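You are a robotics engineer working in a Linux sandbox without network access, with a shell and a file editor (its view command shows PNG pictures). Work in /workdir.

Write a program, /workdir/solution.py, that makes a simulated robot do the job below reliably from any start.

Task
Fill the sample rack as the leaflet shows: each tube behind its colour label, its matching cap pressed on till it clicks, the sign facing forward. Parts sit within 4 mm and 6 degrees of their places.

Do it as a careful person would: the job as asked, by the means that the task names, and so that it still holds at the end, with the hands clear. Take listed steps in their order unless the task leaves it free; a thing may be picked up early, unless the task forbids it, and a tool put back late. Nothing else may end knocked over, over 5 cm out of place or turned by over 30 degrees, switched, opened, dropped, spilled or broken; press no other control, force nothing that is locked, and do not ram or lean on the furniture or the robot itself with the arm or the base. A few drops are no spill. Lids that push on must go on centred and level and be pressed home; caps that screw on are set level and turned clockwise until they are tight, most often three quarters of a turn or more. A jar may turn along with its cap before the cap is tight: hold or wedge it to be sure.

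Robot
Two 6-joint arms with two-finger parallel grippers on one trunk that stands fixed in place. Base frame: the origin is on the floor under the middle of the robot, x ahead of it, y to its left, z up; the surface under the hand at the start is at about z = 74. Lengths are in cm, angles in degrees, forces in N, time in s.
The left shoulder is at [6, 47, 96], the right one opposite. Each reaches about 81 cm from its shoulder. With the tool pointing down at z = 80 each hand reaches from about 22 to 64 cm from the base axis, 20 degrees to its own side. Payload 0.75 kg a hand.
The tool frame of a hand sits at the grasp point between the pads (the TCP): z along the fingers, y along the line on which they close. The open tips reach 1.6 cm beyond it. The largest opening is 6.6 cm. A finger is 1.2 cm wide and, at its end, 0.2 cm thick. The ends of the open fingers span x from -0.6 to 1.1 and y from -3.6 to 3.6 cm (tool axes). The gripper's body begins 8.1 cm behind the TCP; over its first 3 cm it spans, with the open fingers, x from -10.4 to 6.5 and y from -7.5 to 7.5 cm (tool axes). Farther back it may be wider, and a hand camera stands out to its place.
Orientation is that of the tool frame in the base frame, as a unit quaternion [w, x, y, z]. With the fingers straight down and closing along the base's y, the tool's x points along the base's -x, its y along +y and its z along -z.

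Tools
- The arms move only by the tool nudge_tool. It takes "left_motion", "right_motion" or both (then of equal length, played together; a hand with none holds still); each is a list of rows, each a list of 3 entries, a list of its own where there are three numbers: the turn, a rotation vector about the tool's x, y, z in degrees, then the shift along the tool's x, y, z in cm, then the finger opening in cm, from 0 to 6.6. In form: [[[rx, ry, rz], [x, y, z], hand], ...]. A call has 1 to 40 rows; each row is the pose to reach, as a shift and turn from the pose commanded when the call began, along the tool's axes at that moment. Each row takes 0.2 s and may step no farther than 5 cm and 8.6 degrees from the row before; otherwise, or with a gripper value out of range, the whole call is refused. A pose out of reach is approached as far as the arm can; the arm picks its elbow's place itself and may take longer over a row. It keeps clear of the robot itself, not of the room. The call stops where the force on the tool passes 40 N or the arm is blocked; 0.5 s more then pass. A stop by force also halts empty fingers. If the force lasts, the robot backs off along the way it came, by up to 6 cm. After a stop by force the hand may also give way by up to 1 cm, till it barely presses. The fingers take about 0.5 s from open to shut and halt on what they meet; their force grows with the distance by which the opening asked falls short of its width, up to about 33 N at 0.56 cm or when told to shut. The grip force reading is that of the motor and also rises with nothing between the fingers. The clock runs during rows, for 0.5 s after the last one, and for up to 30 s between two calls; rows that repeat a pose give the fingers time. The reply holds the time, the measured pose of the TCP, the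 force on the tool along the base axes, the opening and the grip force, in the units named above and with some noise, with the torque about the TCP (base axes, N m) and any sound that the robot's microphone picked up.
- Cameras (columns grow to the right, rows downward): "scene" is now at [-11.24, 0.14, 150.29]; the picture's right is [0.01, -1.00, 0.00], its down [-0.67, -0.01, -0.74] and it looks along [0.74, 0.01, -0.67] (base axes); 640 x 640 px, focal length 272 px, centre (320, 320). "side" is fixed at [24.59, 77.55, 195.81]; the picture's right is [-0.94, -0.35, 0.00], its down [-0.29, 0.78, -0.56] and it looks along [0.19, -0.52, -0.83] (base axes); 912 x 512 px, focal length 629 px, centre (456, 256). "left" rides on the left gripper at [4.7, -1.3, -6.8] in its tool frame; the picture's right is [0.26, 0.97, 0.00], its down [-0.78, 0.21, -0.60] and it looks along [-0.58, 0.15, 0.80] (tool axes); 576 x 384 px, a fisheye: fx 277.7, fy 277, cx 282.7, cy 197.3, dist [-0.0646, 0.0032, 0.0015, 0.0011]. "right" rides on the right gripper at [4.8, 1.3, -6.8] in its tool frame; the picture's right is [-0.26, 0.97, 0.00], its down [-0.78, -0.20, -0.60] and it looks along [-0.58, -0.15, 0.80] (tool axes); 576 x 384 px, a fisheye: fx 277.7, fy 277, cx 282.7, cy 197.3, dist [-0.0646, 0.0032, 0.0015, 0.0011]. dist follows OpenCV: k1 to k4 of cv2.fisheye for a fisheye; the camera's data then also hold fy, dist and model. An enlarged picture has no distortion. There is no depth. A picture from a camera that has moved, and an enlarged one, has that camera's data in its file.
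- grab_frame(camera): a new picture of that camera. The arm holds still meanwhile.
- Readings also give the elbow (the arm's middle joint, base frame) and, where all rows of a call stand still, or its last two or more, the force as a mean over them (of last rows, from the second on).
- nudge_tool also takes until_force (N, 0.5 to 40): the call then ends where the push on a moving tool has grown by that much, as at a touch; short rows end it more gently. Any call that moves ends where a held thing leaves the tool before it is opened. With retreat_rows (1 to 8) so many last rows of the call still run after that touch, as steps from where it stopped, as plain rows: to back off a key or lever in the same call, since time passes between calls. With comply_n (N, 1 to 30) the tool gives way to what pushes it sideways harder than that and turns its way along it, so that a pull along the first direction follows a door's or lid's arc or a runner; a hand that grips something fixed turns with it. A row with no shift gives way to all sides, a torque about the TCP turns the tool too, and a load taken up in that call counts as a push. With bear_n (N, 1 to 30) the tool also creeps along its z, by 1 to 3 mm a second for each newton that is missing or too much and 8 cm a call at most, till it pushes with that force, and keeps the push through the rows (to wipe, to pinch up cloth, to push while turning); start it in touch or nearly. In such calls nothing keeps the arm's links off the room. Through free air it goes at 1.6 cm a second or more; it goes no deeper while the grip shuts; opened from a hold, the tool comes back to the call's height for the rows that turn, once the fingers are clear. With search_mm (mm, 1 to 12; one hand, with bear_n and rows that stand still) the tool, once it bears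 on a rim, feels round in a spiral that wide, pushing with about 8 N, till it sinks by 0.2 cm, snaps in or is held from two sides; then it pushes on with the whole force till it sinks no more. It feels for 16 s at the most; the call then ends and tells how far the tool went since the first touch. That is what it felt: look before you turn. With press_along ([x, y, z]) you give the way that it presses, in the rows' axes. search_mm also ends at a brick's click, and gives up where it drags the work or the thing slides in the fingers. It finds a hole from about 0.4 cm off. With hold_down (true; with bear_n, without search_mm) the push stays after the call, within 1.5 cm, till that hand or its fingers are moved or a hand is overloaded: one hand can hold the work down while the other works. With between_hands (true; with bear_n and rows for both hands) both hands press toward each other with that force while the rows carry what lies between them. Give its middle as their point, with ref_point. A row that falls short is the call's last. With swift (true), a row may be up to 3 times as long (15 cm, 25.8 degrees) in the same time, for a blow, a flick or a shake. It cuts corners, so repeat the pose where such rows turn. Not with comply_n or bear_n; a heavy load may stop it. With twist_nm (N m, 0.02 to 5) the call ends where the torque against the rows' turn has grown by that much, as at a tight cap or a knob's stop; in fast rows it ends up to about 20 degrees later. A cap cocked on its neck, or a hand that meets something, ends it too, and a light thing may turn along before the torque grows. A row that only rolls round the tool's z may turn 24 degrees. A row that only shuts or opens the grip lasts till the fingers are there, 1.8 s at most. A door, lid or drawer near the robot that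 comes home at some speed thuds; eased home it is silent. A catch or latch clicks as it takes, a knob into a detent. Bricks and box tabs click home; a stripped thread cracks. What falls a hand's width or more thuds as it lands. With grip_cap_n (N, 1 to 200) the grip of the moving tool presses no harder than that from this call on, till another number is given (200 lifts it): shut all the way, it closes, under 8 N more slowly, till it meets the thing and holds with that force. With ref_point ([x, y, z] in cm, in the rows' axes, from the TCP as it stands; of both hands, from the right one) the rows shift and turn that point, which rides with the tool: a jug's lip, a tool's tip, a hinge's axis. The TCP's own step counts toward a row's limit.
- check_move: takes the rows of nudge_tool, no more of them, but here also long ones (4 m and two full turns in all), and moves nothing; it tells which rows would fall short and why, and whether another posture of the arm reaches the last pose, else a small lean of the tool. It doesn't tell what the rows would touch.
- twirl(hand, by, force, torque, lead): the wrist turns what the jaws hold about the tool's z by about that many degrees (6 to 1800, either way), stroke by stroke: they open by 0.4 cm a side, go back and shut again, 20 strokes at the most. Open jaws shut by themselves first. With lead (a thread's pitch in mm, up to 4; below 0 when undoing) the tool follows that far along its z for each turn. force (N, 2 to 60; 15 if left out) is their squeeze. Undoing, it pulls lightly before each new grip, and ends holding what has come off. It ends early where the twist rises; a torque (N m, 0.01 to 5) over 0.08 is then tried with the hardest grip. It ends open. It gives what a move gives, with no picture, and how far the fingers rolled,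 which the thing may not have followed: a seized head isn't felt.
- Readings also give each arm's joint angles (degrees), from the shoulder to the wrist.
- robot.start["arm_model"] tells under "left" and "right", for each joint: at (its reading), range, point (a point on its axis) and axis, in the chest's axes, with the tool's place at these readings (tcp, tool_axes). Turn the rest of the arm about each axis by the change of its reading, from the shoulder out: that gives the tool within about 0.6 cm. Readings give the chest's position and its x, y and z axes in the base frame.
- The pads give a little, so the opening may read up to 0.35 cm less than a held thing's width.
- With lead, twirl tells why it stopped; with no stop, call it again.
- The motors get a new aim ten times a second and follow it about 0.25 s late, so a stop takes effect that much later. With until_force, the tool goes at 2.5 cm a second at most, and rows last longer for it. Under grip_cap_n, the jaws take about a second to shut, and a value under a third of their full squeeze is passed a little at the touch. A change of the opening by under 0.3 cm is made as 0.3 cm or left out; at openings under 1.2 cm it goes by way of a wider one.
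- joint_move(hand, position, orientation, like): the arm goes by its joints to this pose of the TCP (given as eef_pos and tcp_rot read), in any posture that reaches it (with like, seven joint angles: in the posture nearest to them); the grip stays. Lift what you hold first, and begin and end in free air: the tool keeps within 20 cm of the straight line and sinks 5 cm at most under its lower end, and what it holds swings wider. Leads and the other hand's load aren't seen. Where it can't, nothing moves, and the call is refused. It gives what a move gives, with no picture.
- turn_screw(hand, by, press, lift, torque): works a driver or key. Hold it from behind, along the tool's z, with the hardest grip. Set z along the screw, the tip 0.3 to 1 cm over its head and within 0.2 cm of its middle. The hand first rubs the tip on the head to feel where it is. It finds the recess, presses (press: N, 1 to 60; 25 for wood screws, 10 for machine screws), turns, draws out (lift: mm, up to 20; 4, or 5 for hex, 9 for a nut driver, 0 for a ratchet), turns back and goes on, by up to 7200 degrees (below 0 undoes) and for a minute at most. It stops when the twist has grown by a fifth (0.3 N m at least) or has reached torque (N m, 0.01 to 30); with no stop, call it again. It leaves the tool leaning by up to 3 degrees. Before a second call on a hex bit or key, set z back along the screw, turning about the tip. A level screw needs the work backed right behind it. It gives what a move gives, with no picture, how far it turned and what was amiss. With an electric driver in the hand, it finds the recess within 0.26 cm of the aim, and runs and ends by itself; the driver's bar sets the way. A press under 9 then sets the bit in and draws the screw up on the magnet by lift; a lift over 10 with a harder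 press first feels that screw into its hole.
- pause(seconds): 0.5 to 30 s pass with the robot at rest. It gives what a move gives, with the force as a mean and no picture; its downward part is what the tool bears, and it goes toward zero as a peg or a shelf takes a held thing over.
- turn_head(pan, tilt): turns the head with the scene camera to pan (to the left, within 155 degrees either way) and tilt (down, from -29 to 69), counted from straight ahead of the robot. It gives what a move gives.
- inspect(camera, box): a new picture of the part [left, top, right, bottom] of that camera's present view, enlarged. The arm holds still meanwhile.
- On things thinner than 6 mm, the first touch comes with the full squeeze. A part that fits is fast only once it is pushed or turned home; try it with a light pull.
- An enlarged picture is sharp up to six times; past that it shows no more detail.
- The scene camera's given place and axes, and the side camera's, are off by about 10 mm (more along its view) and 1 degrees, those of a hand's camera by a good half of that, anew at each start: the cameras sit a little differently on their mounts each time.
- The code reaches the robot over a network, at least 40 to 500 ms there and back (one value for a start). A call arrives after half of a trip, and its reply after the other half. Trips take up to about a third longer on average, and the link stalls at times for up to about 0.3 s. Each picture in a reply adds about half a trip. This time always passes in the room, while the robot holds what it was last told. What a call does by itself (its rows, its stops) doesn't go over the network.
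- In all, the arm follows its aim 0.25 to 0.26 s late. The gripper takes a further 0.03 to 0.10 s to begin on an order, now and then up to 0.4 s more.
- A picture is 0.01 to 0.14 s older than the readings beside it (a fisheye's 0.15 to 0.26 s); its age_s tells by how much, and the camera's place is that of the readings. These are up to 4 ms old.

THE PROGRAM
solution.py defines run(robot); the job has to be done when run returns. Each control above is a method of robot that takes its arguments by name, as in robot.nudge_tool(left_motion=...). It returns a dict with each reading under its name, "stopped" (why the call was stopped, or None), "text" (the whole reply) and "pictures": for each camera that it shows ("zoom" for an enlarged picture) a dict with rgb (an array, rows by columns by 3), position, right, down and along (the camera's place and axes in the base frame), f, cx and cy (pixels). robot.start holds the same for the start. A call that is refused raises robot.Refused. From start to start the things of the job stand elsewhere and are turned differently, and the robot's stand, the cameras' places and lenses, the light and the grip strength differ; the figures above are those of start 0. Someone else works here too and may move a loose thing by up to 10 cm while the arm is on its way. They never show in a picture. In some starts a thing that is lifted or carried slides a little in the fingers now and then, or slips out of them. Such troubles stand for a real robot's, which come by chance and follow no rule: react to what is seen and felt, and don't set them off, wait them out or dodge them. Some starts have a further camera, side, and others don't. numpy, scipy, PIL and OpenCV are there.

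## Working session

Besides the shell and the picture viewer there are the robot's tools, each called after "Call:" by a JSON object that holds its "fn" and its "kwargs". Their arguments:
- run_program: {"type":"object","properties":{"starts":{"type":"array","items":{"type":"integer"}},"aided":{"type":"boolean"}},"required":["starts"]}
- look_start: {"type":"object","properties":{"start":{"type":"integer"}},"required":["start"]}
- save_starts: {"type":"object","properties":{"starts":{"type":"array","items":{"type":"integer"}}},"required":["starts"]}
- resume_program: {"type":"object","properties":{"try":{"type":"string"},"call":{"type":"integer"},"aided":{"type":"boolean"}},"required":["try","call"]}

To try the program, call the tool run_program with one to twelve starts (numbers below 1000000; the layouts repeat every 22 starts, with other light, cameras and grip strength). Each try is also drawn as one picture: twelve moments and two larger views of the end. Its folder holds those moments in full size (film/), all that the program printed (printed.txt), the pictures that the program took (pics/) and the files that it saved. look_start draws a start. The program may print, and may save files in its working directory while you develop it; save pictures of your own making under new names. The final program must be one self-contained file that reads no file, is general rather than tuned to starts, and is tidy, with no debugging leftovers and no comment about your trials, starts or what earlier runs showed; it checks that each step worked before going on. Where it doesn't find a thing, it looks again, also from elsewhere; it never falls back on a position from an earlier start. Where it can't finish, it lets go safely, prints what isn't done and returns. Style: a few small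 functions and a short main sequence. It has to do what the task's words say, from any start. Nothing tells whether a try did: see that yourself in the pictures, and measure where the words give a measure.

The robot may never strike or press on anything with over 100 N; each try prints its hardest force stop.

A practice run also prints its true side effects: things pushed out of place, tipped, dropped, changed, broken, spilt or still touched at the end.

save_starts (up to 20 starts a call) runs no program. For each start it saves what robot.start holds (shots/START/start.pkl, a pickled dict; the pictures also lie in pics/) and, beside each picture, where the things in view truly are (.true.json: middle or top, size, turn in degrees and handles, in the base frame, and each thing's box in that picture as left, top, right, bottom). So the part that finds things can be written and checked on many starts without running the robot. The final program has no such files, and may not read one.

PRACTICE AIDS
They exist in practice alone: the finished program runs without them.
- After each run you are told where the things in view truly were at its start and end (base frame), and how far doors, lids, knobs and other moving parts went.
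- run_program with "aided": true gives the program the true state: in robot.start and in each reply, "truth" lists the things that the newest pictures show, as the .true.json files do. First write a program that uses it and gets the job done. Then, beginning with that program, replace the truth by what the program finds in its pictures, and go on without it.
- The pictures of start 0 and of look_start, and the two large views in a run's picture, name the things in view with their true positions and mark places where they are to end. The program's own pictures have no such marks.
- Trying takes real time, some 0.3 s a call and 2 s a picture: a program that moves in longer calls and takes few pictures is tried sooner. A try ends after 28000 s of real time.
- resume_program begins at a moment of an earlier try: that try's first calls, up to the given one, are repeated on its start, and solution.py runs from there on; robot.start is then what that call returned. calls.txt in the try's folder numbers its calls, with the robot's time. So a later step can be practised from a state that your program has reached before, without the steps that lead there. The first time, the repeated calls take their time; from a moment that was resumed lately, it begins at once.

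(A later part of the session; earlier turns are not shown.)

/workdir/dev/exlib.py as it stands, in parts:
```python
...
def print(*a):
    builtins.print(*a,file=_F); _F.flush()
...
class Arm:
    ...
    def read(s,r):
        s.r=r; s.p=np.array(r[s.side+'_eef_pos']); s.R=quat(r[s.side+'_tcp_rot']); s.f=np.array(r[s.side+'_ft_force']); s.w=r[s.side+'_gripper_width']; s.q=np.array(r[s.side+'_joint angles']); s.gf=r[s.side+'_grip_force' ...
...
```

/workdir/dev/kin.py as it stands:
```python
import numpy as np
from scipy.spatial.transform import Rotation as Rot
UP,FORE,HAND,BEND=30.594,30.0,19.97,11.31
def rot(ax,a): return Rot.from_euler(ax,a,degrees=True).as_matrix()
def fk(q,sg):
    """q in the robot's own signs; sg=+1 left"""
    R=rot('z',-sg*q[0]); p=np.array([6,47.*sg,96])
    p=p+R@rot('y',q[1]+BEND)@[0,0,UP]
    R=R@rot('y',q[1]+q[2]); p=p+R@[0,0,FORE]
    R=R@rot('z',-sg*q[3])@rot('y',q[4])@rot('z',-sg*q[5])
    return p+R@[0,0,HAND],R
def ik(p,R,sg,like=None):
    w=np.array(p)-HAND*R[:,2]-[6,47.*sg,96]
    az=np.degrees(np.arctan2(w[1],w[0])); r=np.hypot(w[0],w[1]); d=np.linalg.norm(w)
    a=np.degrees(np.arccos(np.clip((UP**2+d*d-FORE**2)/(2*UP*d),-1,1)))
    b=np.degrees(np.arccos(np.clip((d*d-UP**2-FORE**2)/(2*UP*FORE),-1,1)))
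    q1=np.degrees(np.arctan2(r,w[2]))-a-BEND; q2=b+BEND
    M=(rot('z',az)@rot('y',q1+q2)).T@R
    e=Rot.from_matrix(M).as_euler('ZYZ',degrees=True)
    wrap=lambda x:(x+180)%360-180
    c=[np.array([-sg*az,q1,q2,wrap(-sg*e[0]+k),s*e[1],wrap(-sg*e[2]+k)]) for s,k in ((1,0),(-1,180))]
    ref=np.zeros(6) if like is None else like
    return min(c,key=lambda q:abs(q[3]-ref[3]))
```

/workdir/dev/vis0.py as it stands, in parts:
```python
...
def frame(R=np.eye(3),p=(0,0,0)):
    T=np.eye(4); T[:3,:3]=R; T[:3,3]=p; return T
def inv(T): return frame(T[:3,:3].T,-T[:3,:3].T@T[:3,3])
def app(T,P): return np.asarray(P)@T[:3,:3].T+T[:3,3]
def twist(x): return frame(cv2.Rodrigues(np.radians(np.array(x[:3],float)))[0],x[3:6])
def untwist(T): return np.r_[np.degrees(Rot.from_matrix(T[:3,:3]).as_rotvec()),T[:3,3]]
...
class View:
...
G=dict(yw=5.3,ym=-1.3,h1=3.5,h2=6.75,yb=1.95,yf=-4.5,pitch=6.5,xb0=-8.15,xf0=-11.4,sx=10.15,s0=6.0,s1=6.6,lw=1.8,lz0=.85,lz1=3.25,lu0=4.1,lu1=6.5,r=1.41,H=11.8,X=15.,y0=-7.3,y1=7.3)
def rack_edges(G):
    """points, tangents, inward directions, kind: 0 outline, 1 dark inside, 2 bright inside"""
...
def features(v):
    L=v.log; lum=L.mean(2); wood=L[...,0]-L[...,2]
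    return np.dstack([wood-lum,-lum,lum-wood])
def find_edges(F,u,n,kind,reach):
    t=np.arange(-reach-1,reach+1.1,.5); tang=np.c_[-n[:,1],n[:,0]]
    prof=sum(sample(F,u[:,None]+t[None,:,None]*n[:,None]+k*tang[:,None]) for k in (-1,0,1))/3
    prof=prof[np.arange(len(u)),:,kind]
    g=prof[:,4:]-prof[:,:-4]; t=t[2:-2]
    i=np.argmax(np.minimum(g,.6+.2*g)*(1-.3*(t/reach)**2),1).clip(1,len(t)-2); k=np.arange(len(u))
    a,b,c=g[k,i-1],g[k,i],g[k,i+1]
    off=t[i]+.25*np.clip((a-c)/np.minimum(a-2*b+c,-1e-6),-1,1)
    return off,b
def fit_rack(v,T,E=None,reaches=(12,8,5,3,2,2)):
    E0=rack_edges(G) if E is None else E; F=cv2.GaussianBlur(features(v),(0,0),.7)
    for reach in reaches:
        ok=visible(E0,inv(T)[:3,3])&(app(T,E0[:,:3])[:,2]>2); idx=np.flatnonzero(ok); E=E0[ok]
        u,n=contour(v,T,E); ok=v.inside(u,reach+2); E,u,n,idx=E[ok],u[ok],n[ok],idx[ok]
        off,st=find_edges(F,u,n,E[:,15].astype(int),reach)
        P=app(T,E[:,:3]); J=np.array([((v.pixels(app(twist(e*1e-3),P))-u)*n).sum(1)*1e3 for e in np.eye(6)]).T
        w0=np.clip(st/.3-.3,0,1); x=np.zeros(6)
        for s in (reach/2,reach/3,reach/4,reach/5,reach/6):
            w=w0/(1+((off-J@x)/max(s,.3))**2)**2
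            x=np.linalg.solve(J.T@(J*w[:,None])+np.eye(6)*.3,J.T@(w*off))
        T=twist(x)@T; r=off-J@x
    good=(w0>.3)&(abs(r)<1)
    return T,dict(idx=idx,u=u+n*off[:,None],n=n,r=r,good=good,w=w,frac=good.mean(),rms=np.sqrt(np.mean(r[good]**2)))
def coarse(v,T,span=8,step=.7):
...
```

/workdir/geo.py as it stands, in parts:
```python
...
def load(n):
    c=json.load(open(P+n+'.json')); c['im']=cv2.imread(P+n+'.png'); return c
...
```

View /workdir/v/a.png

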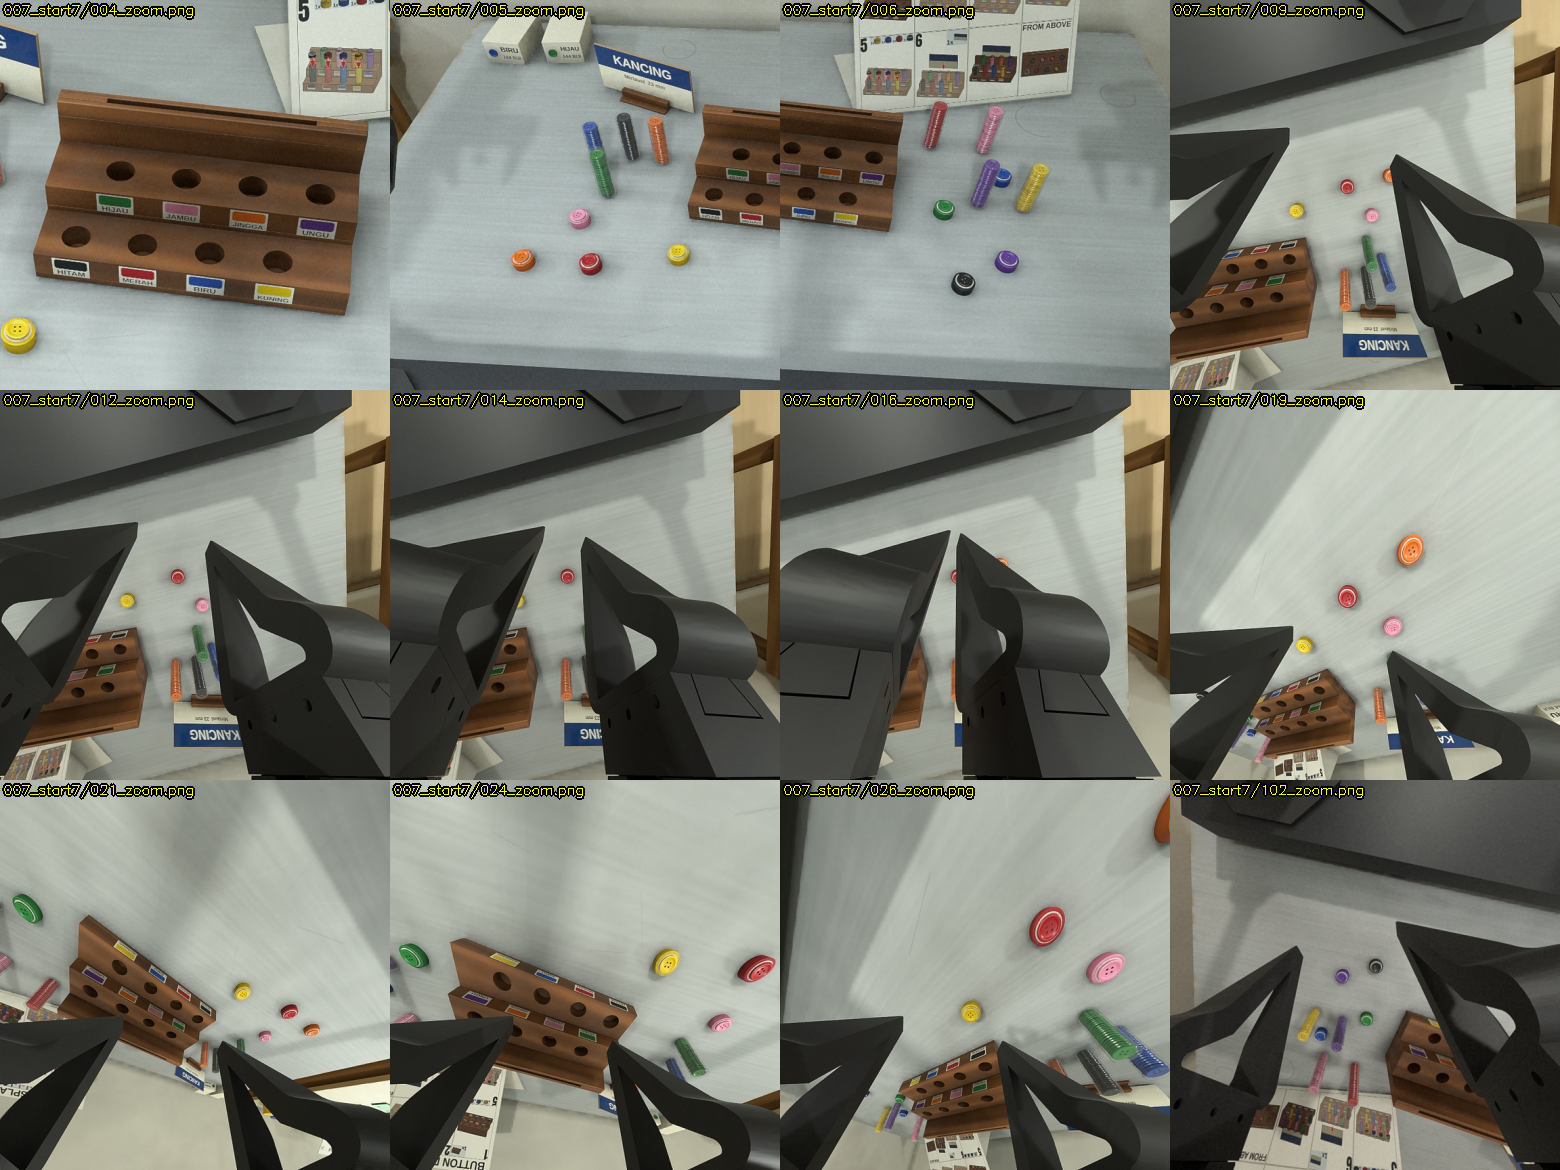

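```bash
cd /workdir; cat > a3.py <<'EOF'
import pickle,sys,warnings,time; warnings.simplefilter('ignore'); sys.path.insert(0,'dev')
from vis0 import *
from kin import fk,ik
np.set_printoptions(precision=2,suppress=True,linewidth=200)
def quat(q): return Rot.from_quat([q[1],q[2],q[3],q[0]]).as_matrix()
obs=[];ims=[]
for D in sys.argv[1:]:
  L=pickle.load(open(D+'/log.pkl','rb')); corr={}
  for r in L:
    if 'left_eef_pos' in r: last=r
    for t in r.get('truth',[]):
        if t['name']=='sample rack': K=frame(Rot.from_euler('z',t['yaw'],degrees=True).as_matrix(),[*t['centre'][:2],74])
    if r['tag'].startswith('rack') or (r['tag']=='scenezoom' and 'scene' not in corr):
        side=r['tag'][5:] if r['tag'][0]=='r' else 'scene'
        v=View(r['pictures']['zoom']); C=corr.get(side,np.eye(4)); T0=C@inv(v.pose)@K
        best=None
        for dz in ((0,) if side in corr else (-2,0,2)):
            T1=frame(p=(0,0,dz))@T0
            T,info=fit_rack(v,coarse(v,T1,*((8,.7) if side!='scene' else (2.5,.15))),reaches=(12,8,8,5,3,2,2))
            if best is None or info['frac']>best[1]['frac']: best=T,info
        T,info=best
        if info['frac']>.55 and info['good'].sum()>150: corr[side]=T@inv(K)@v.pose
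        v.log=None; o=dict(run=D,side=side,T=T,info=info,K=K,f=v.f,mid=v.mid,pose=v.pose)
        if side!='scene': o.update(tool=frame(quat(last[side+'_tcp_rot']),last[side+'_eef_pos']),q=np.array(last[side+'_joint angles'])[[0,1,3,4,5,6]],qc=last['qc'],ft=last[side+'_ft_force'])
        obs.append(o)
  print(D,[(int(o['info']['good'].sum()),int(100*o['info']['frac'])) for o in obs if o['run']==D])
pickle.dump(obs,open('obs.pkl','wb'))
EOF
time python3 a3.py runs/007_* 
cat > a4.py <<'EOF'
import pickle,sys; sys.path.insert(0,'dev')
from vis0 import *
np.set_printoptions(precision=2,suppress=True,linewidth=200)
obs=[o for o in pickle.load(open('obs.pkl','rb')) if o['info']['frac']>.55 and o['info']['good'].sum()>200]
names=[k for k in G if k not in ('X',)]
g=dict(G)
def res(o,T,E):
    i=o['info']; m=i['good']; P=app(T,E[i['idx'][m],:3]); return ((P[:,:2]/P[:,2:]*o['f']+o['mid']-i['u'][m])*i['n'][m]).sum(1)
E0=rack_edges(G)
dE=[]
for k in names:
    h=dict(G); h[k]+=1e-4; e=rack_edges(h); 
    if len(e)!=len(E0): h[k]-=2e-4; e=rack_edges(h); dE.append((E0-e)/1e-4)
    else: dE.append((e-E0)/1e-4)
x=np.zeros(len(names))
for it in range(4):
    E=E0+sum(a*d for a,d in zip(x,dE)); A=np.eye(len(x))*1; b=-x*1; S=[];back=[]
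    for o in obs:
        r=res(o,o['T'],E); S.append(r); w=1/(1+(r/.4)**2)
        Jp=np.array([(res(o,twist(e*1e-4)@o['T'],E)-r)*1e4 for e in np.eye(6)]).T
        Jg=np.array([(res(o,o['T'],E+d*1e-4)-r)*1e4 for d in dE]).T
        H=np.linalg.inv(Jp.T@(Jp*w[:,None])); B=Jp.T@(Jg*w[:,None]); c=Jp.T@(w*r)
        A+=Jg.T@(Jg*w[:,None])-B.T@H@B; b+=-Jg.T@(w*r)+B.T@H@c; back.append((H,B,c))
    dx=np.linalg.solve(A,b); x+=dx
    for o,(H,B,c) in zip(obs,back): o['T']=twist(-H@(c+B@dx))@o['T']
    print(np.sqrt(np.mean(np.concatenate(S)**2)))
print(len(obs),{k:round(G[k]+a,3) for k,a in zip(names,x.tolist())})
EOF
python3 a4.py
```

```text
runs/007_start11 [(630, 97), (529, 86), (587, 91), (464, 75), (467, 75), (517, 84), (365, 59), (342, 55), (508, 82), (438, 88), (456, 82), (76, 12), (432, 71), (335, 54), (446, 69), (459, 74), (157, 25), (511, 79), (508, 82), (432, 86), (504, 81), (310, 71), (333, 61), (376, 86), (396, 91), (260, 65), (332, 71), (492, 76), (394, 90), (487, 86), (401, 65), (510, 79), (505, 85), (484, 86), (482, 74), (494, 80), (241, 39), (510, 79), (495, 80), (254, 41), (509, 79), (593, 92), (497, 77), (492, 80), (519, 84), (310, 50), (169, 39), (420, 84), (416, 78), (370, 69), (335, 89), (336, 91), (383, 82)]
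runs/007_start19 [(623, 96), (440, 89), (428, 69), (391, 84), (380, 64), (438, 93), (453, 93), (408, 86), (478, 90), (442, 96), (474, 91), (321, 52), (491, 84), (533, 86), (518, 80), (407, 63), (621, 96), (506, 78), (453, 97), (379, 89), (256, 41), (157, 95), (259, 90), (312, 77), (274, 89), (115, 98), (241, 95), (369, 60), (472, 73), (359, 77), (458, 74), (538, 87), (535, 86), (516, 83), (449, 86), (478, 77), (417, 90), (398, 87), (523, 81), (546, 84), (569, 88), (479, 74), (504, 81), (398, 61), (519, 84), (510, 82), (462, 71), (275, 68), (182, 44), (241, 87), (188, 57), (337, 86), (267, 73)]
runs/007_start7 [(642, 99), (558, 90), (606, 94), (563, 87), (571, 92), (403, 66), (433, 83), (480, 78), (542, 84), (551, 89), (517, 85), (580, 90), (459, 92), (584, 94), (591, 91), (298, 48), (247, 40), (512, 90), (564, 87), (210, 34), (564, 91), (355, 90), (423, 80), (357, 97), (441, 95), (439, 94), (486, 97), (507, 82), (362, 87), (524, 85), (399, 64), (401, 85), (525, 81), (548, 85), (494, 80), (377, 81), (442, 92), (543, 88), (381, 75), (433, 71), (419, 90), (500, 81), (432, 72), (571, 93), (414, 88), (440, 86), (505, 78), (404, 93), (286, 77), (386, 94), (178, 45), (278, 87), (288, 95)]
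0.34440491813041907
0.26361999303228595
0.25585019676401083
0.2549889132584622
142 {'yw': 5.388, 'ym': -1.314, 'h1': 3.669, 'h2': 6.875, 'yb': 1.903, 'yf': -4.51, 'pitch': 6.519, 'xb0': -8.176, 'xf0': -11.431, 'sx': 10.173, 's0': 5.989, 's1': 6.662, 'lw': 1.852, 'lz0': 0.993, 'lz1': 3.509, 'lu0': 4.211, 'lu1': 6.696, 'r': 1.366, 'H': 11.825, 'y0': -7.308, 'y1': 7.24}
real	0m34.444s
user	0m33.736s
sys	0m0.712s
```

```bash
cd /workdir; python3 - <<'EOF'
s=open('dev/vis0.py').read()
a=s.index('G=dict('); b=s.index('\n',a)
s=s[:a]+"G=dict(yw=5.35,ym=-1.3,h1=3.6,h2=6.8,yb=1.9,yf=-4.5,pitch=6.5,xb0=-8.125,xf0=-11.375,sx=10.15,s0=6.0,s1=6.65,lw=1.8,lz0=1.0,lz1=3.4,lu0=4.2,lu1=6.6,r=1.41,H=11.8,X=15.,y0=-7.3,y1=7.3)"+s[b:]
s=s.replace("""    prof=prof[np.arange(len(u)),:,kind]
""","""    prof=np.einsum('ntc,nc->nt',prof,WEIGHTS[kind])/(prof.mean((1,2))+10)[:,None]
""").replace("def find_edges","WEIGHTS=np.array([[.2,-.4,-1],[-.5,-.35,-.15],[0,.4,.6]])\ndef find_edges").replace("F=cv2.GaussianBlur(features(v),(0,0),.7)","F=cv2.GaussianBlur(v.rgb.astype(np.float32),(0,0),.7)")
open('dev/vis0.py','w').write(s)
EOF
python3 a3.py runs/007_* | cut -c1-300; python3 a4.py
cat > a5.py <<'EOF'
import pickle,sys,warnings; warnings.simplefilter('ignore'); sys.path.insert(0,'dev')
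from vis0 import *
from kin import *
from scipy.optimize import least_squares
np.set_printoptions(precision=2,suppress=True,linewidth=200)
obs=[o for o in pickle.load(open('obs.pkl','rb')) if o['info']['frac']>.62 and o['info']['good'].sum()>250 and o['side']!='scene']
def levers(q,sg):
    a=np.radians([q[1]+BEND,q[1]+q[2]]); p,R=fk(q,sg); Rz=rot('z',-sg*q[0]); t=(Rz.T@R[:,2])[0]
    return np.sin(a[0]),np.sin(a[1]),t
for run in sorted({o['run'] for o in obs}):
  for side,sg in (('left',1),('right',-1)):
    O=[o for o in obs if o['run']==run and o['side']==side]
    for o in O: o['qq']=ik(o['tool'][:3,3],o['tool'][:3,:3],sg,o['q'])
    M0=inv(O[0]['tool'])@O[0]['pose']
    def pred(x,o,mode):
        d=x[:6].copy(); s=levers(o['qq'],sg)
        if mode>=1: d[1]+=x[15]*s[0]+x[16]*s[1]; d[2]+=x[17]*s[1]+x[18]*s[2]; d[4]+=x[19]*s[2]
        if mode>=2: d+=x[20:26]*np.tanh((o['qc']-o['qq'])*5)
        p,R=fk(o['qq']+d,sg); return frame(R,p)
    def res(x,mode):
        out=[]
        for o in O:
            K=o['K']@twist([0,0,x[12],x[13],x[14],0])
            e=untwist(inv(pred(x,o,mode)@M0@twist(x[6:12]))@K@inv(o['T'])); out.append(e*[1,1,1,3,3,3])
        return np.r_[np.concatenate(out),x[12:15]*[.5,3,3],x[:12]*.02,x[15:]*.02]
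    for mode in (0,1,2):
        r=least_squares(res,np.zeros(26),args=(mode,),loss='soft_l1',f_scale=.3); x=r.x
        e=r.fun[:6*len(O)].reshape(-1,6)/[1,1,1,3,3,3]
        print(run[-7:],side,len(O),'dq',x[:6],'mount',x[6:12],'rms',np.sqrt((e**2).mean(0)), x[15:20] if mode else '',x[20:] if mode>1 else '')
    E=np.array([np.r_[np.degrees(Rot.from_matrix(pred(x,o,2)[:3,:3]@o['tool'][:3,:3].T).as_rotvec()),pred(x,o,2)[:3,3]-o['tool'][:3,3]] for o in O]); print('   tool err mean',E.mean(0),'sd',E.std(0))
EOF
python3 a5.py | sed 's/  */ /g; s/\[ /[/g; s/ \]/]/g'
```

```text
runs/007_start11 [(638, 99), (517, 84), (584, 90), (436, 71), (455, 74), (509, 82), (353, 57), (335, 54), (512, 83), (448, 91), (443, 80), (84, 13), (407, 68), (325, 52), (456, 71), (456, 74), (147, 23), (500, 77), (510, 83), (444, 89), (521, 84), (312, 71), (352, 61), (396, 87), (399, 91), (264, 66
runs/007_start19 [(639, 99), (433, 88), (415, 67), (399, 86), (377, 64), (408, 88), (446, 92), (408, 87), (462, 88), (438, 95), (458, 88), (313, 50), (479, 81), (500, 81), (525, 81), (400, 62), (622, 96), (515, 80), (445, 96), (383, 90), (239, 38), (153, 94), (243, 84), (325, 77), (268, 87), (117, 9
runs/007_start7 [(638, 99), (562, 91), (603, 93), (566, 88), (568, 92), (403, 67), (437, 84), (476, 77), (542, 84), (538, 87), (519, 84), (582, 90), (452, 91), (565, 92), (599, 93), (299, 48), (240, 39), (490, 86), (569, 88), (199, 32), (536, 87), (366, 90), (422, 80), (361, 97), (437, 94), (447, 95
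0.3081622123051385
0.23776554639336217
0.23244387784689663
0.2316216128438187
141 {'yw': 5.398, 'ym': -1.306, 'h1': 3.737, 'h2': 6.924, 'yb': 1.905, 'yf': -4.503, 'pitch': 6.512, 'xb0': -8.166, 'xf0': -11.418, 'sx': 10.184, 's0': 5.971, 's1': 6.68, 'lw': 1.848, 'lz0': 1.074, 'lz1': 3.593, 'lu0': 4.281, 'lu1': 6.763, 'r': 1.374, 'H': 11.876, 'y0': -7.303, 'y1': 7.258}
start11 left 20 dq [1.82 -0.3 0.42 -3.84 -2.73 -0.09] mount [0.21 -0.76 -0.48 0.2 -0.27 -1.86] rms [0.21 0.23 0.13 0.21 0.19 0.33] 
start11 left 20 dq [1.91 2.33 -1.52 -3.91 -2.8 0.07] mount [0.24 -0.7 -0.62 0.07 -0.21 -1.8] rms [0.35 0.21 0.18 0.2 0.18 0.21] [1.22 -4.14 2.95 0.79 -1.26] 
start11 left 20 dq [1.89 2.31 -2.37 -3.93 -3.02 0.09] mount [0.29 -0.65 -0.62 0.17 -0.22 -1.88] rms [0.34 0.21 0.18 0.17 0.15 0.21] [0.77 -3.74 3.81 0.23 -0.19] [0.25 0.21 0.19 -0.09 0.19 0.03]
 tool err mean [0.96 -3.91 -3.3 -0.1 -0.67 0.08] sd [1.44 0.76 1.22 0.32 0.44 0.23]
start11 right 22 dq [-0.34 -0.32 0.11 1.22 -0.13 -0.49] mount [-0.37 0.06 -0.5 -0.61 -0.49 -0.71] rms [0.17 0.13 0.13 0.09 0.11 0.22] 
start11 right 22 dq [-0.37 1.16 -1.53 1.18 -0.14 -0.52] mount [-0.36 0.11 -0.5 -0.62 -0.42 -0.76] rms [0.17 0.15 0.14 0.1 0.1 0.18] [0.35 -1.8 1.8 1.02 -1.01] 
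start11 right 22 dq [-0.37 1.33 -1.5 1.16 -0.2 -0.52] mount [-0.45 0.13 -0.48 -0.61 -0.4 -0.76] rms [0.16 0.17 0.11 0.1 0.1 0.17] [0.22 -1.95 1.87 0.87 -0.84] [-0.03 0.02 -0.07 0.13 -0.16 0.09]
 tool err mean [0.78 0.51 -0.31 -0.06 -0.01 0.07] sd [0.21 0.42 0.25 0.1 0.09 0.11]
start19 left 20 dq [1.46 0.92 -0.56 -4.5 0.3 -0.61] mount [0.21 0.03 0.77 0.09 -0.16 -0.29] rms [0.12 0.14 0.08 0.12 0.13 0.15] 
start19 left 20 dq [1.47 0.75 -0.57 -4.53 0.5 -0.52] mount [0.25 0.05 0.68 0.05 -0.23 -0.21] rms [0.1 0.14 0.09 0.11 0.13 0.11] [0.59 -0.37 0.03 0.88 -1.05] 
start19 left 20 dq [1.46 0.84 -0.59 -4.52 0.5 -0.52] mount [0.24 0.05 0.68 0.04 -0.23 -0.23] rms [0.1 0.15 0.08 0.11 0.13 0.11] [0.54 -0.43 0.05 0.79 -1.] [0.09 0.03 0. 0.02 0.02 0.03]
 tool err mean [3.64 -1.79 -3.41 0.02 0.1 -0.36] sd [0.74 1.15 1.01 0.2 0.31 0.24]
start19 right 21 dq [-0.85 -0. -0.72 2.29 0.07 -0.46] mount [0.12 1.08 0.27 -0.45 -0.39 0.31] rms [0.12 0.1 0.09 0.06 0.13 0.16] 
start19 right 21 dq [-0.72 1.15 -1.68 2.25 -0.2 -0.44] mount [0.12 1.11 0.32 -0.45 -0.33 0.19] rms [0.13 0.09 0.08 0.06 0.13 0.15] [0.36 -1.54 1.48 0.06 -0.01] 
start19 right 21 dq [-0.7 1.19 -2.32 2.24 -0.13 -0.44] mount [0.11 1.13 0.33 -0.49 -0.32 0.19] rms [0.13 0.11 0.09 0.06 0.11 0.14] [0.44 -1.59 2.05 0.49 -0.23] [0.07 0.03 0.13 0.02 0.05 0.03]
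 tool err mean [1.84 0.52 -1.06 0.19 0.24 0.33] sd [0.38 0.76 0.48 0.22 0.1 0.17]
_start7 left 23 dq [-0.82 0.12 -0.83 2.15 0.42 0.25] mount [0.15 0.04 -0.32 0.49 0.14 -0.24] rms [0.14 0.1 0.11 0.1 0.09 0.13] 
_start7 left 23 dq [-0.79 0.57 -1.04 2.12 0.45 0.27] mount [0.16 0.03 -0.36 0.48 0.12 -0.25] rms [0.16 0.1 0.13 0.09 0.08 0.11] [0.28 -0.76 0.31 0.36 -0.33] 
_start7 left 23 dq [-0.77 0.45 -0.98 2.17 0.5 0.25] mount [0.12 0.01 -0.36 0.48 0.11 -0.23] rms [0.16 0.1 0.12 0.09 0.08 0.11] [0.23 -0.64 0.26 0.31 -0.23] [-0.03 0.03 0.01 0.1 0.05 0.08]
 tool err mean [-1.63 0.74 1.89 0.27 -0.14 0.41] sd [0.33 0.69 0.47 0.16 0.12 0.2]
_start7 right 25 dq [-0.96 -0.24 0.21 2.47 -0.12 1.33] mount [-0.7 -0.81 1.01 0.28 -0.63 -0.79] rms [0.25 0.23 0.22 0.16 0.2 0.27] 
_start7 right 25 dq [-0.93 2.8 -1.78 2.49 -0.48 1.27] mount [-0.78 -0.76 0.99 0.25 -0.43 -0.99] rms [0.28 0.21 0.2 0.17 0.2 0.21] [0.11 -3.23 2.55 1.02 -1.43] 
_start7 right 25 dq [-0.92 2.79 -2.07 2.47 -0.48 1.27] mount [-0.78 -0.75 1. 0.22 -0.43 -0.99] rms [0.27 0.23 0.18 0.16 0.2 0.21] [0.06 -3.21 2.89 1.02 -1.56] [0.09 0.03 0.06 -0.05 -0.04 0.05]
 tool err mean [1.84 1.35 -3.08 -0.01 -0.04 -0.16] sd [0.43 0.49 0.63 0.16 0.1 0.19]
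```

```bash
cd /workdir; cat > a4.py <<'EOF'
import pickle,sys; sys.path.insert(0,'dev')
from vis0 import *
np.set_printoptions(precision=3,suppress=True,linewidth=200)
obs=[o for o in pickle.load(open('obs.pkl','rb')) if o['info']['frac']>.62 and o['info']['good'].sum()>250 and o['side']!='scene']
names=[k for k in G if k not in ('X',)]
cams=sorted({(o['run'],o['side']) for o in obs}); NG=len(names); NC=5
def res(o,T,E,c):
    i=o['info']; m=i['good']; P=app(T,E[i['idx'][m],:3]); xy=P[:,:2]/P[:,2:]
    a2=np.arctan(np.linalg.norm(xy,axis=1,keepdims=True))**2
    return ((xy*o['f']*(1+c[0]*.01)*(1+c[3]*.01*a2)*[1,1+c[4]*.01]+o['mid']+c[1:3]-i['u'][m])*i['n'][m]).sum(1)
E0=rack_edges(G)
dE=[]
for k in names:
    h=dict(G); h[k]+=1e-4; e=rack_edges(h); 
    if len(e)!=len(E0): h[k]-=2e-4; e=rack_edges(h); dE.append((E0-e)/1e-4)
    else: dE.append((e-E0)/1e-4)
x=np.zeros(NG+NC*len(cams))
for it in range(5):
    E=E0+sum(a*d for a,d in zip(x,dE)); A=np.eye(len(x))*.1; b=-x*.1; S=[];back=[]
    for o in obs:
        k=NG+NC*cams.index((o['run'],o['side'])); c0=x[k:k+NC]
        r=res(o,o['T'],E,c0); S.append(r); w=1/(1+(r/.4)**2)
        Jp=np.array([(res(o,twist(e*1e-4)@o['T'],E,c0)-r)*1e4 for e in np.eye(6)]).T
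        Jg=np.zeros((len(r),len(x)))
        Jg[:,:NG]=np.array([(res(o,o['T'],E+d*1e-4,c0)-r)*1e4 for d in dE]).T
        Jg[:,k:k+NC]=np.array([(res(o,o['T'],E,c0+e*1e-3)-r)*1e3 for e in np.eye(NC)]).T
        H=np.linalg.inv(Jp.T@(Jp*w[:,None])); B=Jp.T@(Jg*w[:,None]); c=Jp.T@(w*r)
        A+=Jg.T@(Jg*w[:,None])-B.T@H@B; b+=-Jg.T@(w*r)+B.T@H@c; back.append((H,B,c))
    dx=np.linalg.solve(A,b); x+=dx
    for o,(H,B,c) in zip(obs,back): o['T']=twist(-H@(c+B@dx))@o['T']
    print(np.sqrt(np.mean(np.concatenate(S)**2)))
print(len(obs),{k:round(G[k]+a,3) for k,a in zip(names,x.tolist())})
for i,c in enumerate(cams): print(c,x[NG+NC*i:NG+NC*i+NC],[ (o['f'],o['mid']) for o in obs if (o['run'],o['side'])==c][0])
pickle.dump(obs,open('obs2.pkl','wb'))
EOF
python3 a4.py; sed -i "s/obs.pkl/obs2.pkl/" a5.py; python3 a5.py | sed 's/  */ /g; s/\[ /[/g; s/ \]/]/g' | awk 'NR%4==1||NR%4==2'; python3 -c "
import pickle
for s in range(8):
    d=pickle.load(open(f'shots/{s}/start.pkl','rb'))['pictures']
    print([(c,d[c]['f'],d[c]['cx'],d[c]['cy'],d[c].get('fy'),d[c].get('dist')) for c in ('scene','left')])
"
```

```text
0.3073213173197464
0.22815244203035492
0.22243369801133855
0.22144229225263962
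0.22115829056105965
131 {'yw': 5.394, 'ym': -1.31, 'h1': 4.754, 'h2': 7.947, 'yb': 1.906, 'yf': -4.509, 'pitch': 6.512, 'xb0': -8.16, 'xf0': -11.412, 'sx': 10.201, 's0': 5.97, 's1': 6.701, 'lw': 1.856, 'lz0': 2.085, 'lz1': 4.619, 'lu0': 5.299, 'lu1': 7.788, 'r': 1.37, 'H': 12.915, 'y0': -7.31, 'y1': 7.259}
('runs/007_start11', 'left') [-0.25  -0.156  0.453 -0.276  0.113] (array([212.7, 212.7]), array([266.5, 412.9]))
('runs/007_start11', 'right') [-0.007  0.621  1.443  0.066 -0.129] (array([212.7, 212.7]), array([266.5, 412.9]))
('runs/007_start19', 'left') [-0.359 -0.031  0.409 -0.109 -0.092] (array([212.7, 212.7]), array([266.5, 412.9]))
('runs/007_start19', 'right') [-0.192  0.445  0.587 -0.056 -0.155] (array([212.7, 212.7]), array([266.5, 412.9]))
('runs/007_start7', 'left') [-0.105  0.026  0.754 -0.013 -0.135] (array([212.7, 212.7]), array([266.5, 412.9]))
('runs/007_start7', 'right') [-0.224  0.285  0.486 -0.085 -0.172] (array([212.7, 212.7]), array([266.5, 412.9]))
start11 left 20 dq [1.51 -0.43 0.19 -3.45 -2.43 -0.17] mount [0.37 -0.81 -0.38 -0.11 0.5 -2.37] rms [0.14 0.19 0.1 0.1 0.13 0.14] 
start11 left 20 dq [1.65 -0.82 0.33 -3.48 -2.11 -0.04] mount [0.49 -0.7 -0.46 -0.12 0.36 -2.33] rms [0.18 0.16 0.14 0.1 0.1 0.09] [0.86 -0.46 0.12 -0.03 -1.13] 
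start11 right 22 dq [-0.56 -0.41 -0.26 1.58 0.44 -0.7] mount [-0.25 0.29 -0.6 -0.51 0.42 -1.48] rms [0.12 0.12 0.13 0.06 0.07 0.08] 
start11 right 22 dq [-0.56 -0.98 0.31 1.62 0.55 -0.7] mount [-0.22 0.25 -0.62 -0.53 0.38 -1.49] rms [0.1 0.11 0.13 0.05 0.06 0.07] [0.04 0.53 -0.52 -0.48 -0.69] 
start19 left 20 dq [1.09 0.38 -0.39 -4.14 0.6 -0.8] mount [0.49 -0.11 0.91 0.02 0.58 -0.67] rms [0.13 0.11 0.08 0.07 0.1 0.12] 
start19 left 20 dq [1.12 -0.49 0.21 -4.14 0.88 -0.73] mount [0.55 -0.08 0.85 0.02 0.46 -0.58] rms [0.15 0.11 0.11 0.07 0.09 0.09] [0.41 0.47 -0.65 0.38 -1.03] 
start19 right 21 dq [-0.81 -0.14 -0.87 2.7 0.5 -0.51] mount [0.38 1.08 0.2 -0.35 0.49 -0.4] rms [0.11 0.1 0.12 0.04 0.09 0.1] 
start19 right 21 dq [-0.76 -1.07 0.06 2.68 0.56 -0.43] mount [0.44 1.03 0.26 -0.33 0.39 -0.39] rms [0.13 0.11 0.12 0.04 0.05 0.09] [0.21 0.69 -0.74 -0.9 0.01] 
_start7 left 23 dq [-0.91 -0.44 -0.46 2.47 0.67 0.25] mount [0.29 0.06 -0.31 0.33 0.99 -0.79] rms [0.1 0.13 0.13 0.06 0.09 0.13] 
_start7 left 23 dq [-0.89 -1.14 0.13 2.49 0.85 0.26] mount [0.36 0.09 -0.29 0.37 0.92 -0.76] rms [0.11 0.14 0.13 0.06 0.07 0.11] [0.15 0.64 -0.64 -0.52 -0.49] 
_start7 right 25 dq [-1.06 -0.54 0.58 2.96 -0.08 1.22] mount [-0.4 -0.73 0.93 0.3 0.42 -1.36] rms [0.13 0.12 0.11 0.09 0.1 0.12] 
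_start7 right 25 dq [-1.06 -1.25 1.04 3.02 0.17 1.19] mount [-0.33 -0.78 0.88 0.26 0.34 -1.31] rms [0.15 0.14 0.13 0.08 0.08 0.1] [0.21 0.59 -0.55 -0.49 -0.88] 
[('scene', 272.4, 320.0, 320.0, None, None), ('left', 277.7, 282.7, 197.3, 277.0, array([-0.0646,  0.0032,  0.0015,  0.0011]))]
[('scene', 244.9, 320.0, 320.0, None, None), ('left', 277.7, 282.7, 197.3, 277.0, array([-0.0646,  0.0032,  0.0015,  0.0011]))]
[('scene', 251.7, 320.0, 320.0, None, None), ('left', 277.7, 282.7, 197.3, 277.0, array([-0.0646,  0.0032,  0.0015,  0.0011]))]
[('scene', 260.0, 320.0, 320.0, None, None), ('left', 277.7, 282.7, 197.3, 277.0, array([-0.0646,  0.0032,  0.0015,  0.0011]))]
[('scene', 324.9, 320.0, 320.0, None, None), ('left', 277.7, 282.7, 197.3, 277.0, array([-0.0646,  0.0032,  0.0015,  0.0011]))]
[('scene', 249.8, 320.0, 320.0, None, None), ('left', 277.7, 282.7, 197.3, 277.0, array([-0.0646,  0.0032,  0.0015,  0.0011]))]
[('scene', 284.5, 320.0, 320.0, None, None), ('left', 277.7, 282.7, 197.3, 277.0, array([-0.0646,  0.0032,  0.0015,  0.0011]))]
[('scene', 277.1, 320.0, 320.0, None, None), ('left', 277.7, 282.7, 197.3, 277.0, array([-0.0646,  0.0032,  0.0015,  0.0011]))]
```

```bash
cd /workdir; python3 - <<'EOF'
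import pickle,cv2,numpy as np
L=pickle.load(open('runs/007_start19/log.pkl','rb'))
ims=[]
for r in L:
    if 'left_gripper_width' in r: last=r
    if r['tag']=='fingers left':
        p=r['pictures']['zoom']; im=cv2.imdecode(p['rgb'],1); print(last['left_gripper_width'],p['f'],p['cx'],p['cy'])
        im=cv2.resize(im[150:576],None,fx=1.35,fy=1.35,interpolation=cv2.INTER_CUBIC); ims.append((255*(im/255.)**.55).astype(np.uint8))
cv2.imwrite('v/a.png',np.vstack([np.hstack(ims[:2]),np.hstack(ims[2:])]))
EOF
```

```text
6.6 227.4 267.6 258.0
4.5 227.4 267.6 258.0
2.5 227.4 267.6 258.0
0.6 227.4 267.6 258.0
```

View /workdir/v/a.png

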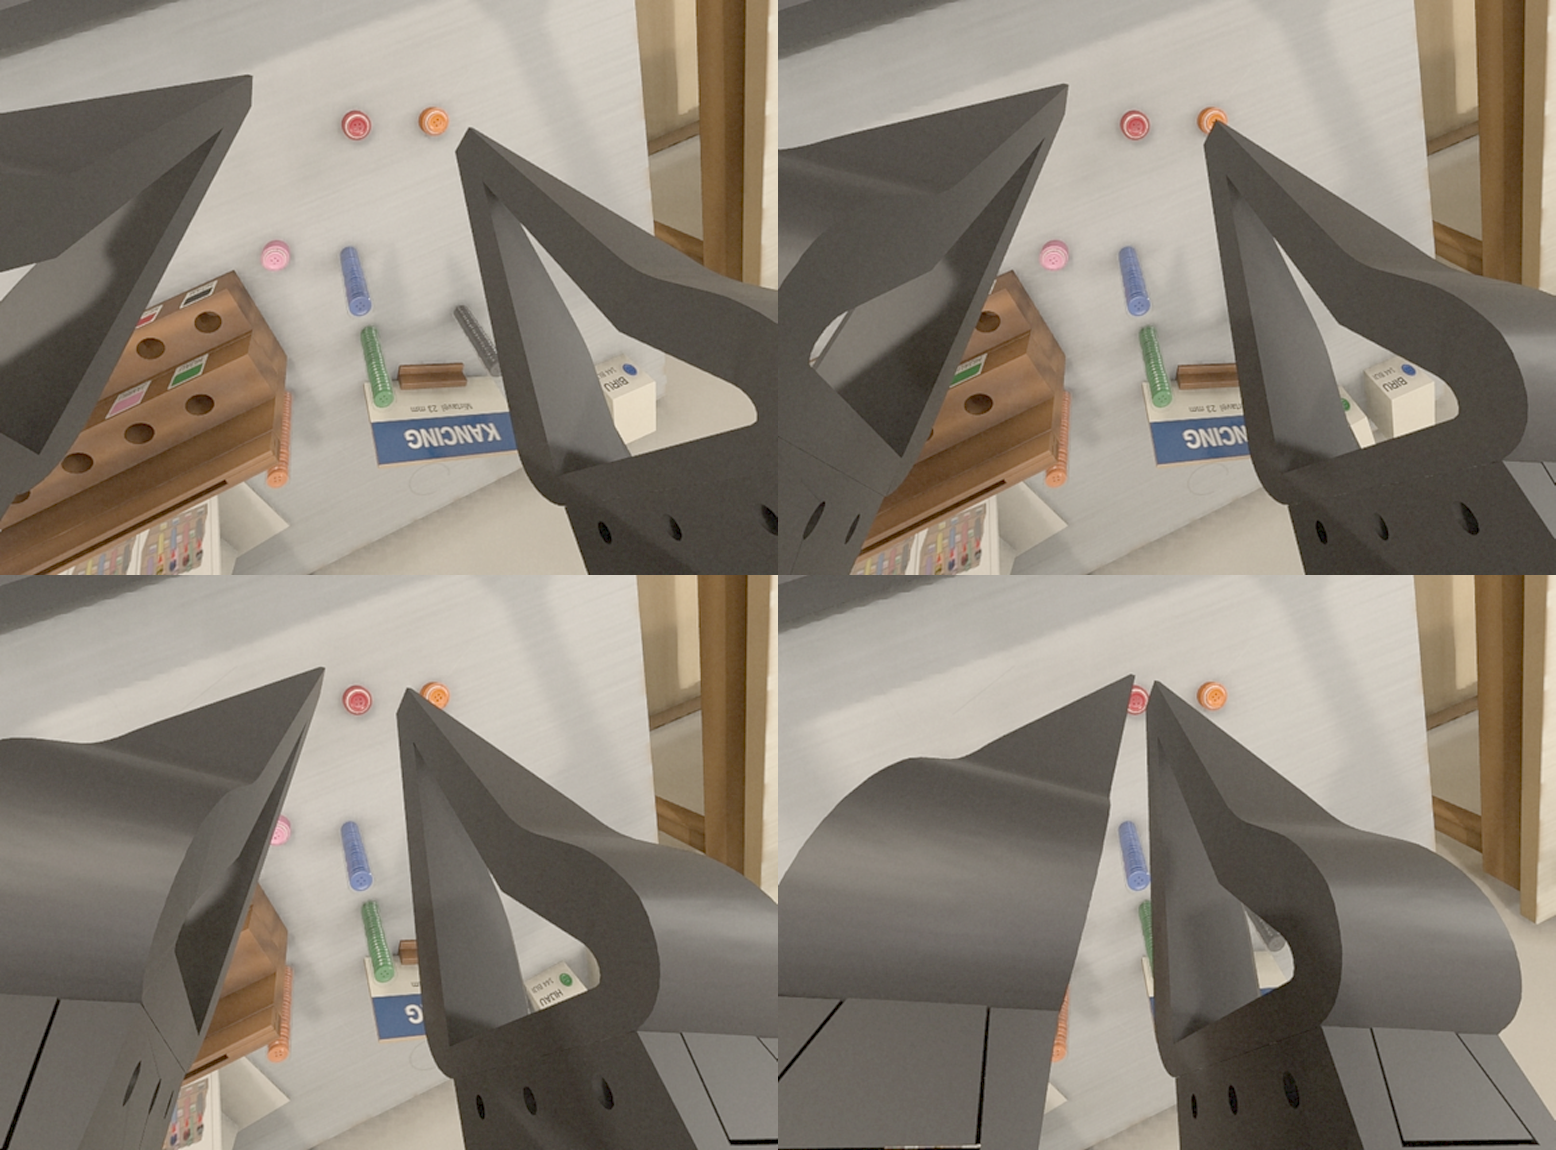

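```bash
cd /workdir; sed -i "s/not in ('X',)/not in ('X','H')/" a4.py; sed -i 's/yw=5.35/yw=5.4/; s/s0=6.0,s1=6.65/s0=6.0,s1=6.7/; s/lw=1.8,/lw=1.83,/; s/r=1.41/r=1.39/' dev/vis0.py; python3 a4.py | tail -8 | head -2; python3 a5.py | sed 's/  */ /g; s/\[ /[/g; s/ \]/]/g' | awk 'NR%4!=0'
cat > a6.py <<'EOF'
import pickle,sys,warnings; warnings.simplefilter('ignore'); sys.path.insert(0,'dev')
from vis0 import *
from scipy.optimize import least_squares
np.set_printoptions(precision=3,suppress=True,linewidth=200)
def quat(q): return Rot.from_quat([q[1],q[2],q[3],q[0]]).as_matrix()
data=[]
for D in ('runs/007_start11','runs/007_start19','runs/007_start7'):
  for r in pickle.load(open(D+'/log.pkl','rb')):
    if 'left_eef_pos' in r: last=r
    if r['tag'].startswith('fingers'):
        side=r['tag'][8:]; v=View(r['pictures']['zoom']); w=last[side+'_gripper_width']
        if w<2: continue
        M=inv(frame(quat(last[side+'_tcp_rot']),last[side+'_eef_pos']))@v.pose
        g=cv2.GaussianBlur(v.rgb.max(2),(0,0),.7); sat=v.rgb.max(2).astype(int)-v.rgb.min(2)
        m=((g<.52*np.median(g[150:260,200:380]))&(sat<22)).astype(np.uint8); m[:165]=0
        m=cv2.morphologyEx(m,cv2.MORPH_OPEN,np.ones((3,3)))
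        n,lab,st,_=cv2.connectedComponentsWithStats(m); big=[i for i in np.argsort(-st[:,4]) if i>0][:2]
        tips=sorted([(float(np.mean(np.flatnonzero(lab[st[i,1]]==i))),float(st[i,1])) for i in big])
        data.append(dict(key=(D,side),v=v,w=w,M=M,tips=tips))
        print(D,side,w,tips,untwist(M))
pickle.dump(data,open('fing.pkl','wb'))
EOF
python3 a6.py
```

```text
0.22111513767964255
131 {'yw': 5.405, 'ym': -1.298, 'h1': 3.639, 'h2': 6.833, 'yb': 1.918, 'yf': -4.497, 'pitch': 6.513, 'xb0': -8.16, 'xf0': -11.412, 'sx': 10.201, 's0': 5.982, 's1': 6.716, 'lw': 1.856, 'lz0': 0.969, 'lz1': 3.504, 'lu0': 4.184, 'lu1': 6.674, 'r': 1.37, 'y0': -7.297, 'y1': 7.272}
start11 left 20 dq [1.54 -0.16 0.36 -3.45 -2.8 -0.15] mount [0.27 -0.78 -0.38 -0.02 -0.1 -1.83] rms [0.12 0.16 0.09 0.1 0.1 0.13] 
start11 left 20 dq [1.7 0.77 -0.61 -3.49 -2.81 -0.02] mount [0.3 -0.68 -0.47 -0.08 -0.14 -1.85] rms [0.12 0.13 0.12 0.09 0.09 0.09] [0.68 -1.77 1.55 0.43 -0.77] 
start11 left 20 dq [1.63 0.73 -0.63 -3.5 -2.84 0.] mount [0.32 -0.66 -0.48 -0.09 -0.15 -1.88] rms [0.12 0.14 0.11 0.08 0.08 0.09] [0.57 -1.63 1.55 0.3 -0.66] [0.19 0.04 0.01 -0.01 0.02 0.08]
start11 right 22 dq [-0.58 -0.15 0.04 1.61 -0.08 -0.7] mount [-0.33 0.29 -0.59 -0.56 -0.16 -0.98] rms [0.14 0.1 0.09 0.04 0.05 0.08] 
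start11 right 22 dq [-0.6 0.88 -0.68 1.64 -0.2 -0.71] mount [-0.35 0.27 -0.62 -0.55 -0.07 -1.07] rms [0.12 0.1 0.09 0.04 0.05 0.07] [-0.1 -1.01 0.96 0.04 -0.64] 
start11 right 22 dq [-0.6 0.93 -0.64 1.63 -0.17 -0.71] mount [-0.42 0.28 -0.62 -0.55 -0.06 -1.05] rms [0.12 0.09 0.08 0.04 0.04 0.07] [0.02 -1.13 0.94 0.06 -0.6] [-0. -0.03 -0. 0.11 -0.01 0.09]
start19 left 20 dq [1.23 0.59 -0.2 -4.16 0.26 -0.73] mount [0.41 -0.04 0.86 0.1 -0.1 -0.11] rms [0.08 0.09 0.05 0.06 0.06 0.06] 
start19 left 20 dq [1.25 0.3 -0.09 -4.17 0.44 -0.69] mount [0.44 -0.04 0.82 0.09 -0.15 -0.06] rms [0.06 0.09 0.06 0.06 0.06 0.04] [0.25 0.08 -0.23 0.56 -0.73] 
start19 left 20 dq [1.24 0.31 -0.11 -4.17 0.45 -0.69] mount [0.44 -0.04 0.82 0.09 -0.15 -0.06] rms [0.06 0.08 0.05 0.06 0.06 0.04] [0.23 0.08 -0.21 0.57 -0.77] [0.03 0.01 -0. 0.01 -0.01 0.01]
start19 right 21 dq [-0.88 -0.02 -0.54 2.69 0.08 -0.53] mount [0.34 1.13 0.22 -0.35 -0.18 0.14] rms [0.11 0.08 0.1 0.04 0.06 0.07] 
start19 right 21 dq [-0.85 0.11 -0.6 2.68 -0.04 -0.5] mount [0.35 1.12 0.25 -0.34 -0.18 0.1] rms [0.1 0.08 0.1 0.04 0.06 0.07] [0.15 -0.31 0.34 -0.37 0.12] 
start19 right 21 dq [-0.86 0.11 -0.69 2.7 -0.04 -0.53] mount [0.28 1.15 0.23 -0.35 -0.16 0.1] rms [0.1 0.08 0.09 0.04 0.05 0.07] [0.03 -0.26 0.48 -0.33 0.23] [0.05 0.05 0. 0.08 -0.01 0.04]
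_start7 left 23 dq [-0.95 -0.15 -0.44 2.46 0.38 0.16] mount [0.27 -0.05 -0.29 0.47 0.29 -0.25] rms [0.11 0.12 0.11 0.05 0.06 0.1] 
_start7 left 23 dq [-0.95 0.56 -0.86 2.5 0.29 0.15] mount [0.24 -0.03 -0.25 0.46 0.35 -0.31] rms [0.11 0.14 0.1 0.05 0.05 0.09] [-0.06 -0.7 0.61 -0.09 -0.31] 
_start7 left 23 dq [-0.92 0.58 -0.56 2.56 0.39 0.15] mount [0.22 -0.02 -0.25 0.45 0.33 -0.26] rms [0.1 0.13 0.1 0.04 0.05 0.09] [0.26 -0.93 0.26 0.01 -0.39] [-0.07 -0.09 -0.05 0.09 0.03 0.01]
_start7 right 25 dq [-1.18 -0.19 0.46 2.95 -0.29 1.13] mount [-0.41 -0.64 0.9 0.27 -0.29 -0.78] rms [0.13 0.11 0.1 0.07 0.07 0.08] 
_start7 right 25 dq [-1.16 0.52 0.04 2.99 -0.41 1.11] mount [-0.43 -0.65 0.87 0.25 -0.22 -0.86] rms [0.11 0.11 0.09 0.06 0.07 0.07] [0.03 -0.76 0.67 -0.15 -0.44] 
_start7 right 25 dq [-1.16 0.58 -0.07 2.97 -0.45 1.11] mount [-0.45 -0.64 0.88 0.25 -0.21 -0.86] rms [0.1 0.11 0.09 0.06 0.07 0.07] [0.01 -0.82 0.82 -0.14 -0.52] [0.02 0.01 0. 0. -0.07 0.04]
runs/007_start11 left 6.61 [(36.5, 165.0), (202.0, 207.0)] [-31.166 -23.95   72.558   4.5    -1.227  -6.642]
runs/007_start11 left 4.51 [(37.0, 165.0), (226.0, 213.0)] [-31.18  -23.966  72.546   4.523  -1.223  -6.618]
runs/007_start11 left 2.49 [(36.5, 165.0), (248.0, 218.0)] [-31.101 -23.964  72.555   4.523  -1.215  -6.622]
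runs/007_start11 right 6.61 [(355.5, 206.0), (495.0, 165.0)] [-25.676 -33.494 100.752   4.701   1.296  -6.806]
runs/007_start11 right 4.51 [(329.5, 212.0), (495.5, 165.0)] [-25.66  -33.299 100.868   4.664   1.331  -6.8  ]
runs/007_start11 right 2.49 [(304.5, 217.0), (495.5, 165.0)] [-25.677 -33.309 100.863   4.672   1.328  -6.785]
runs/007_start19 left 6.6 [(180.5, 206.0), (348.5, 245.0)] [-31.185 -24.031  72.443   4.69   -1.34   -6.702]
runs/007_start19 left 4.5 [(211.0, 212.0), (325.5, 241.0)] [-31.113 -24.077  72.337   4.691  -1.338  -6.701]
runs/007_start19 left 2.5 [(236.0, 219.0), (302.5, 234.0)] [-31.068 -23.927  72.392   4.674  -1.357  -6.721]
runs/007_start19 right 6.6 [(188.5, 238.0), (489.5, 165.0)] [-25.735 -33.415 100.849   4.711   1.238  -6.77 ]
runs/007_start19 right 4.5 [(212.5, 232.0), (329.0, 202.0)] [-25.565 -33.38  100.817   4.692   1.247  -6.781]
runs/007_start19 right 2.5 [(235.5, 226.0), (302.5, 209.0)] [-25.589 -33.392 100.805   4.692   1.247  -6.781]
runs/007_start7 left 6.61 [(165.5, 189.0), (335.0, 229.0)] [-31.124 -24.132  72.44    4.712  -1.19   -6.717]
runs/007_start7 left 4.51 [(199.0, 195.0), (312.0, 223.0)] [-31.144 -24.149  72.416   4.747  -1.2    -6.723]
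runs/007_start7 left 2.49 [(223.5, 202.0), (289.5, 218.0)] [-31.03  -24.104  72.53    4.713  -1.172  -6.728]
runs/007_start7 right 6.61 [(185.0, 246.0), (338.0, 210.0)] [-25.614 -33.433 100.819   4.763   1.282  -6.76 ]
runs/007_start7 right 4.51 [(206.5, 241.0), (311.5, 216.0)] [-25.499 -33.381 100.819   4.747   1.293  -6.77 ]
runs/007_start7 right 2.49 [(227.5, 236.0), (287.0, 221.0)] [-25.551 -33.346 100.815   4.788   1.287  -6.74 ]
```

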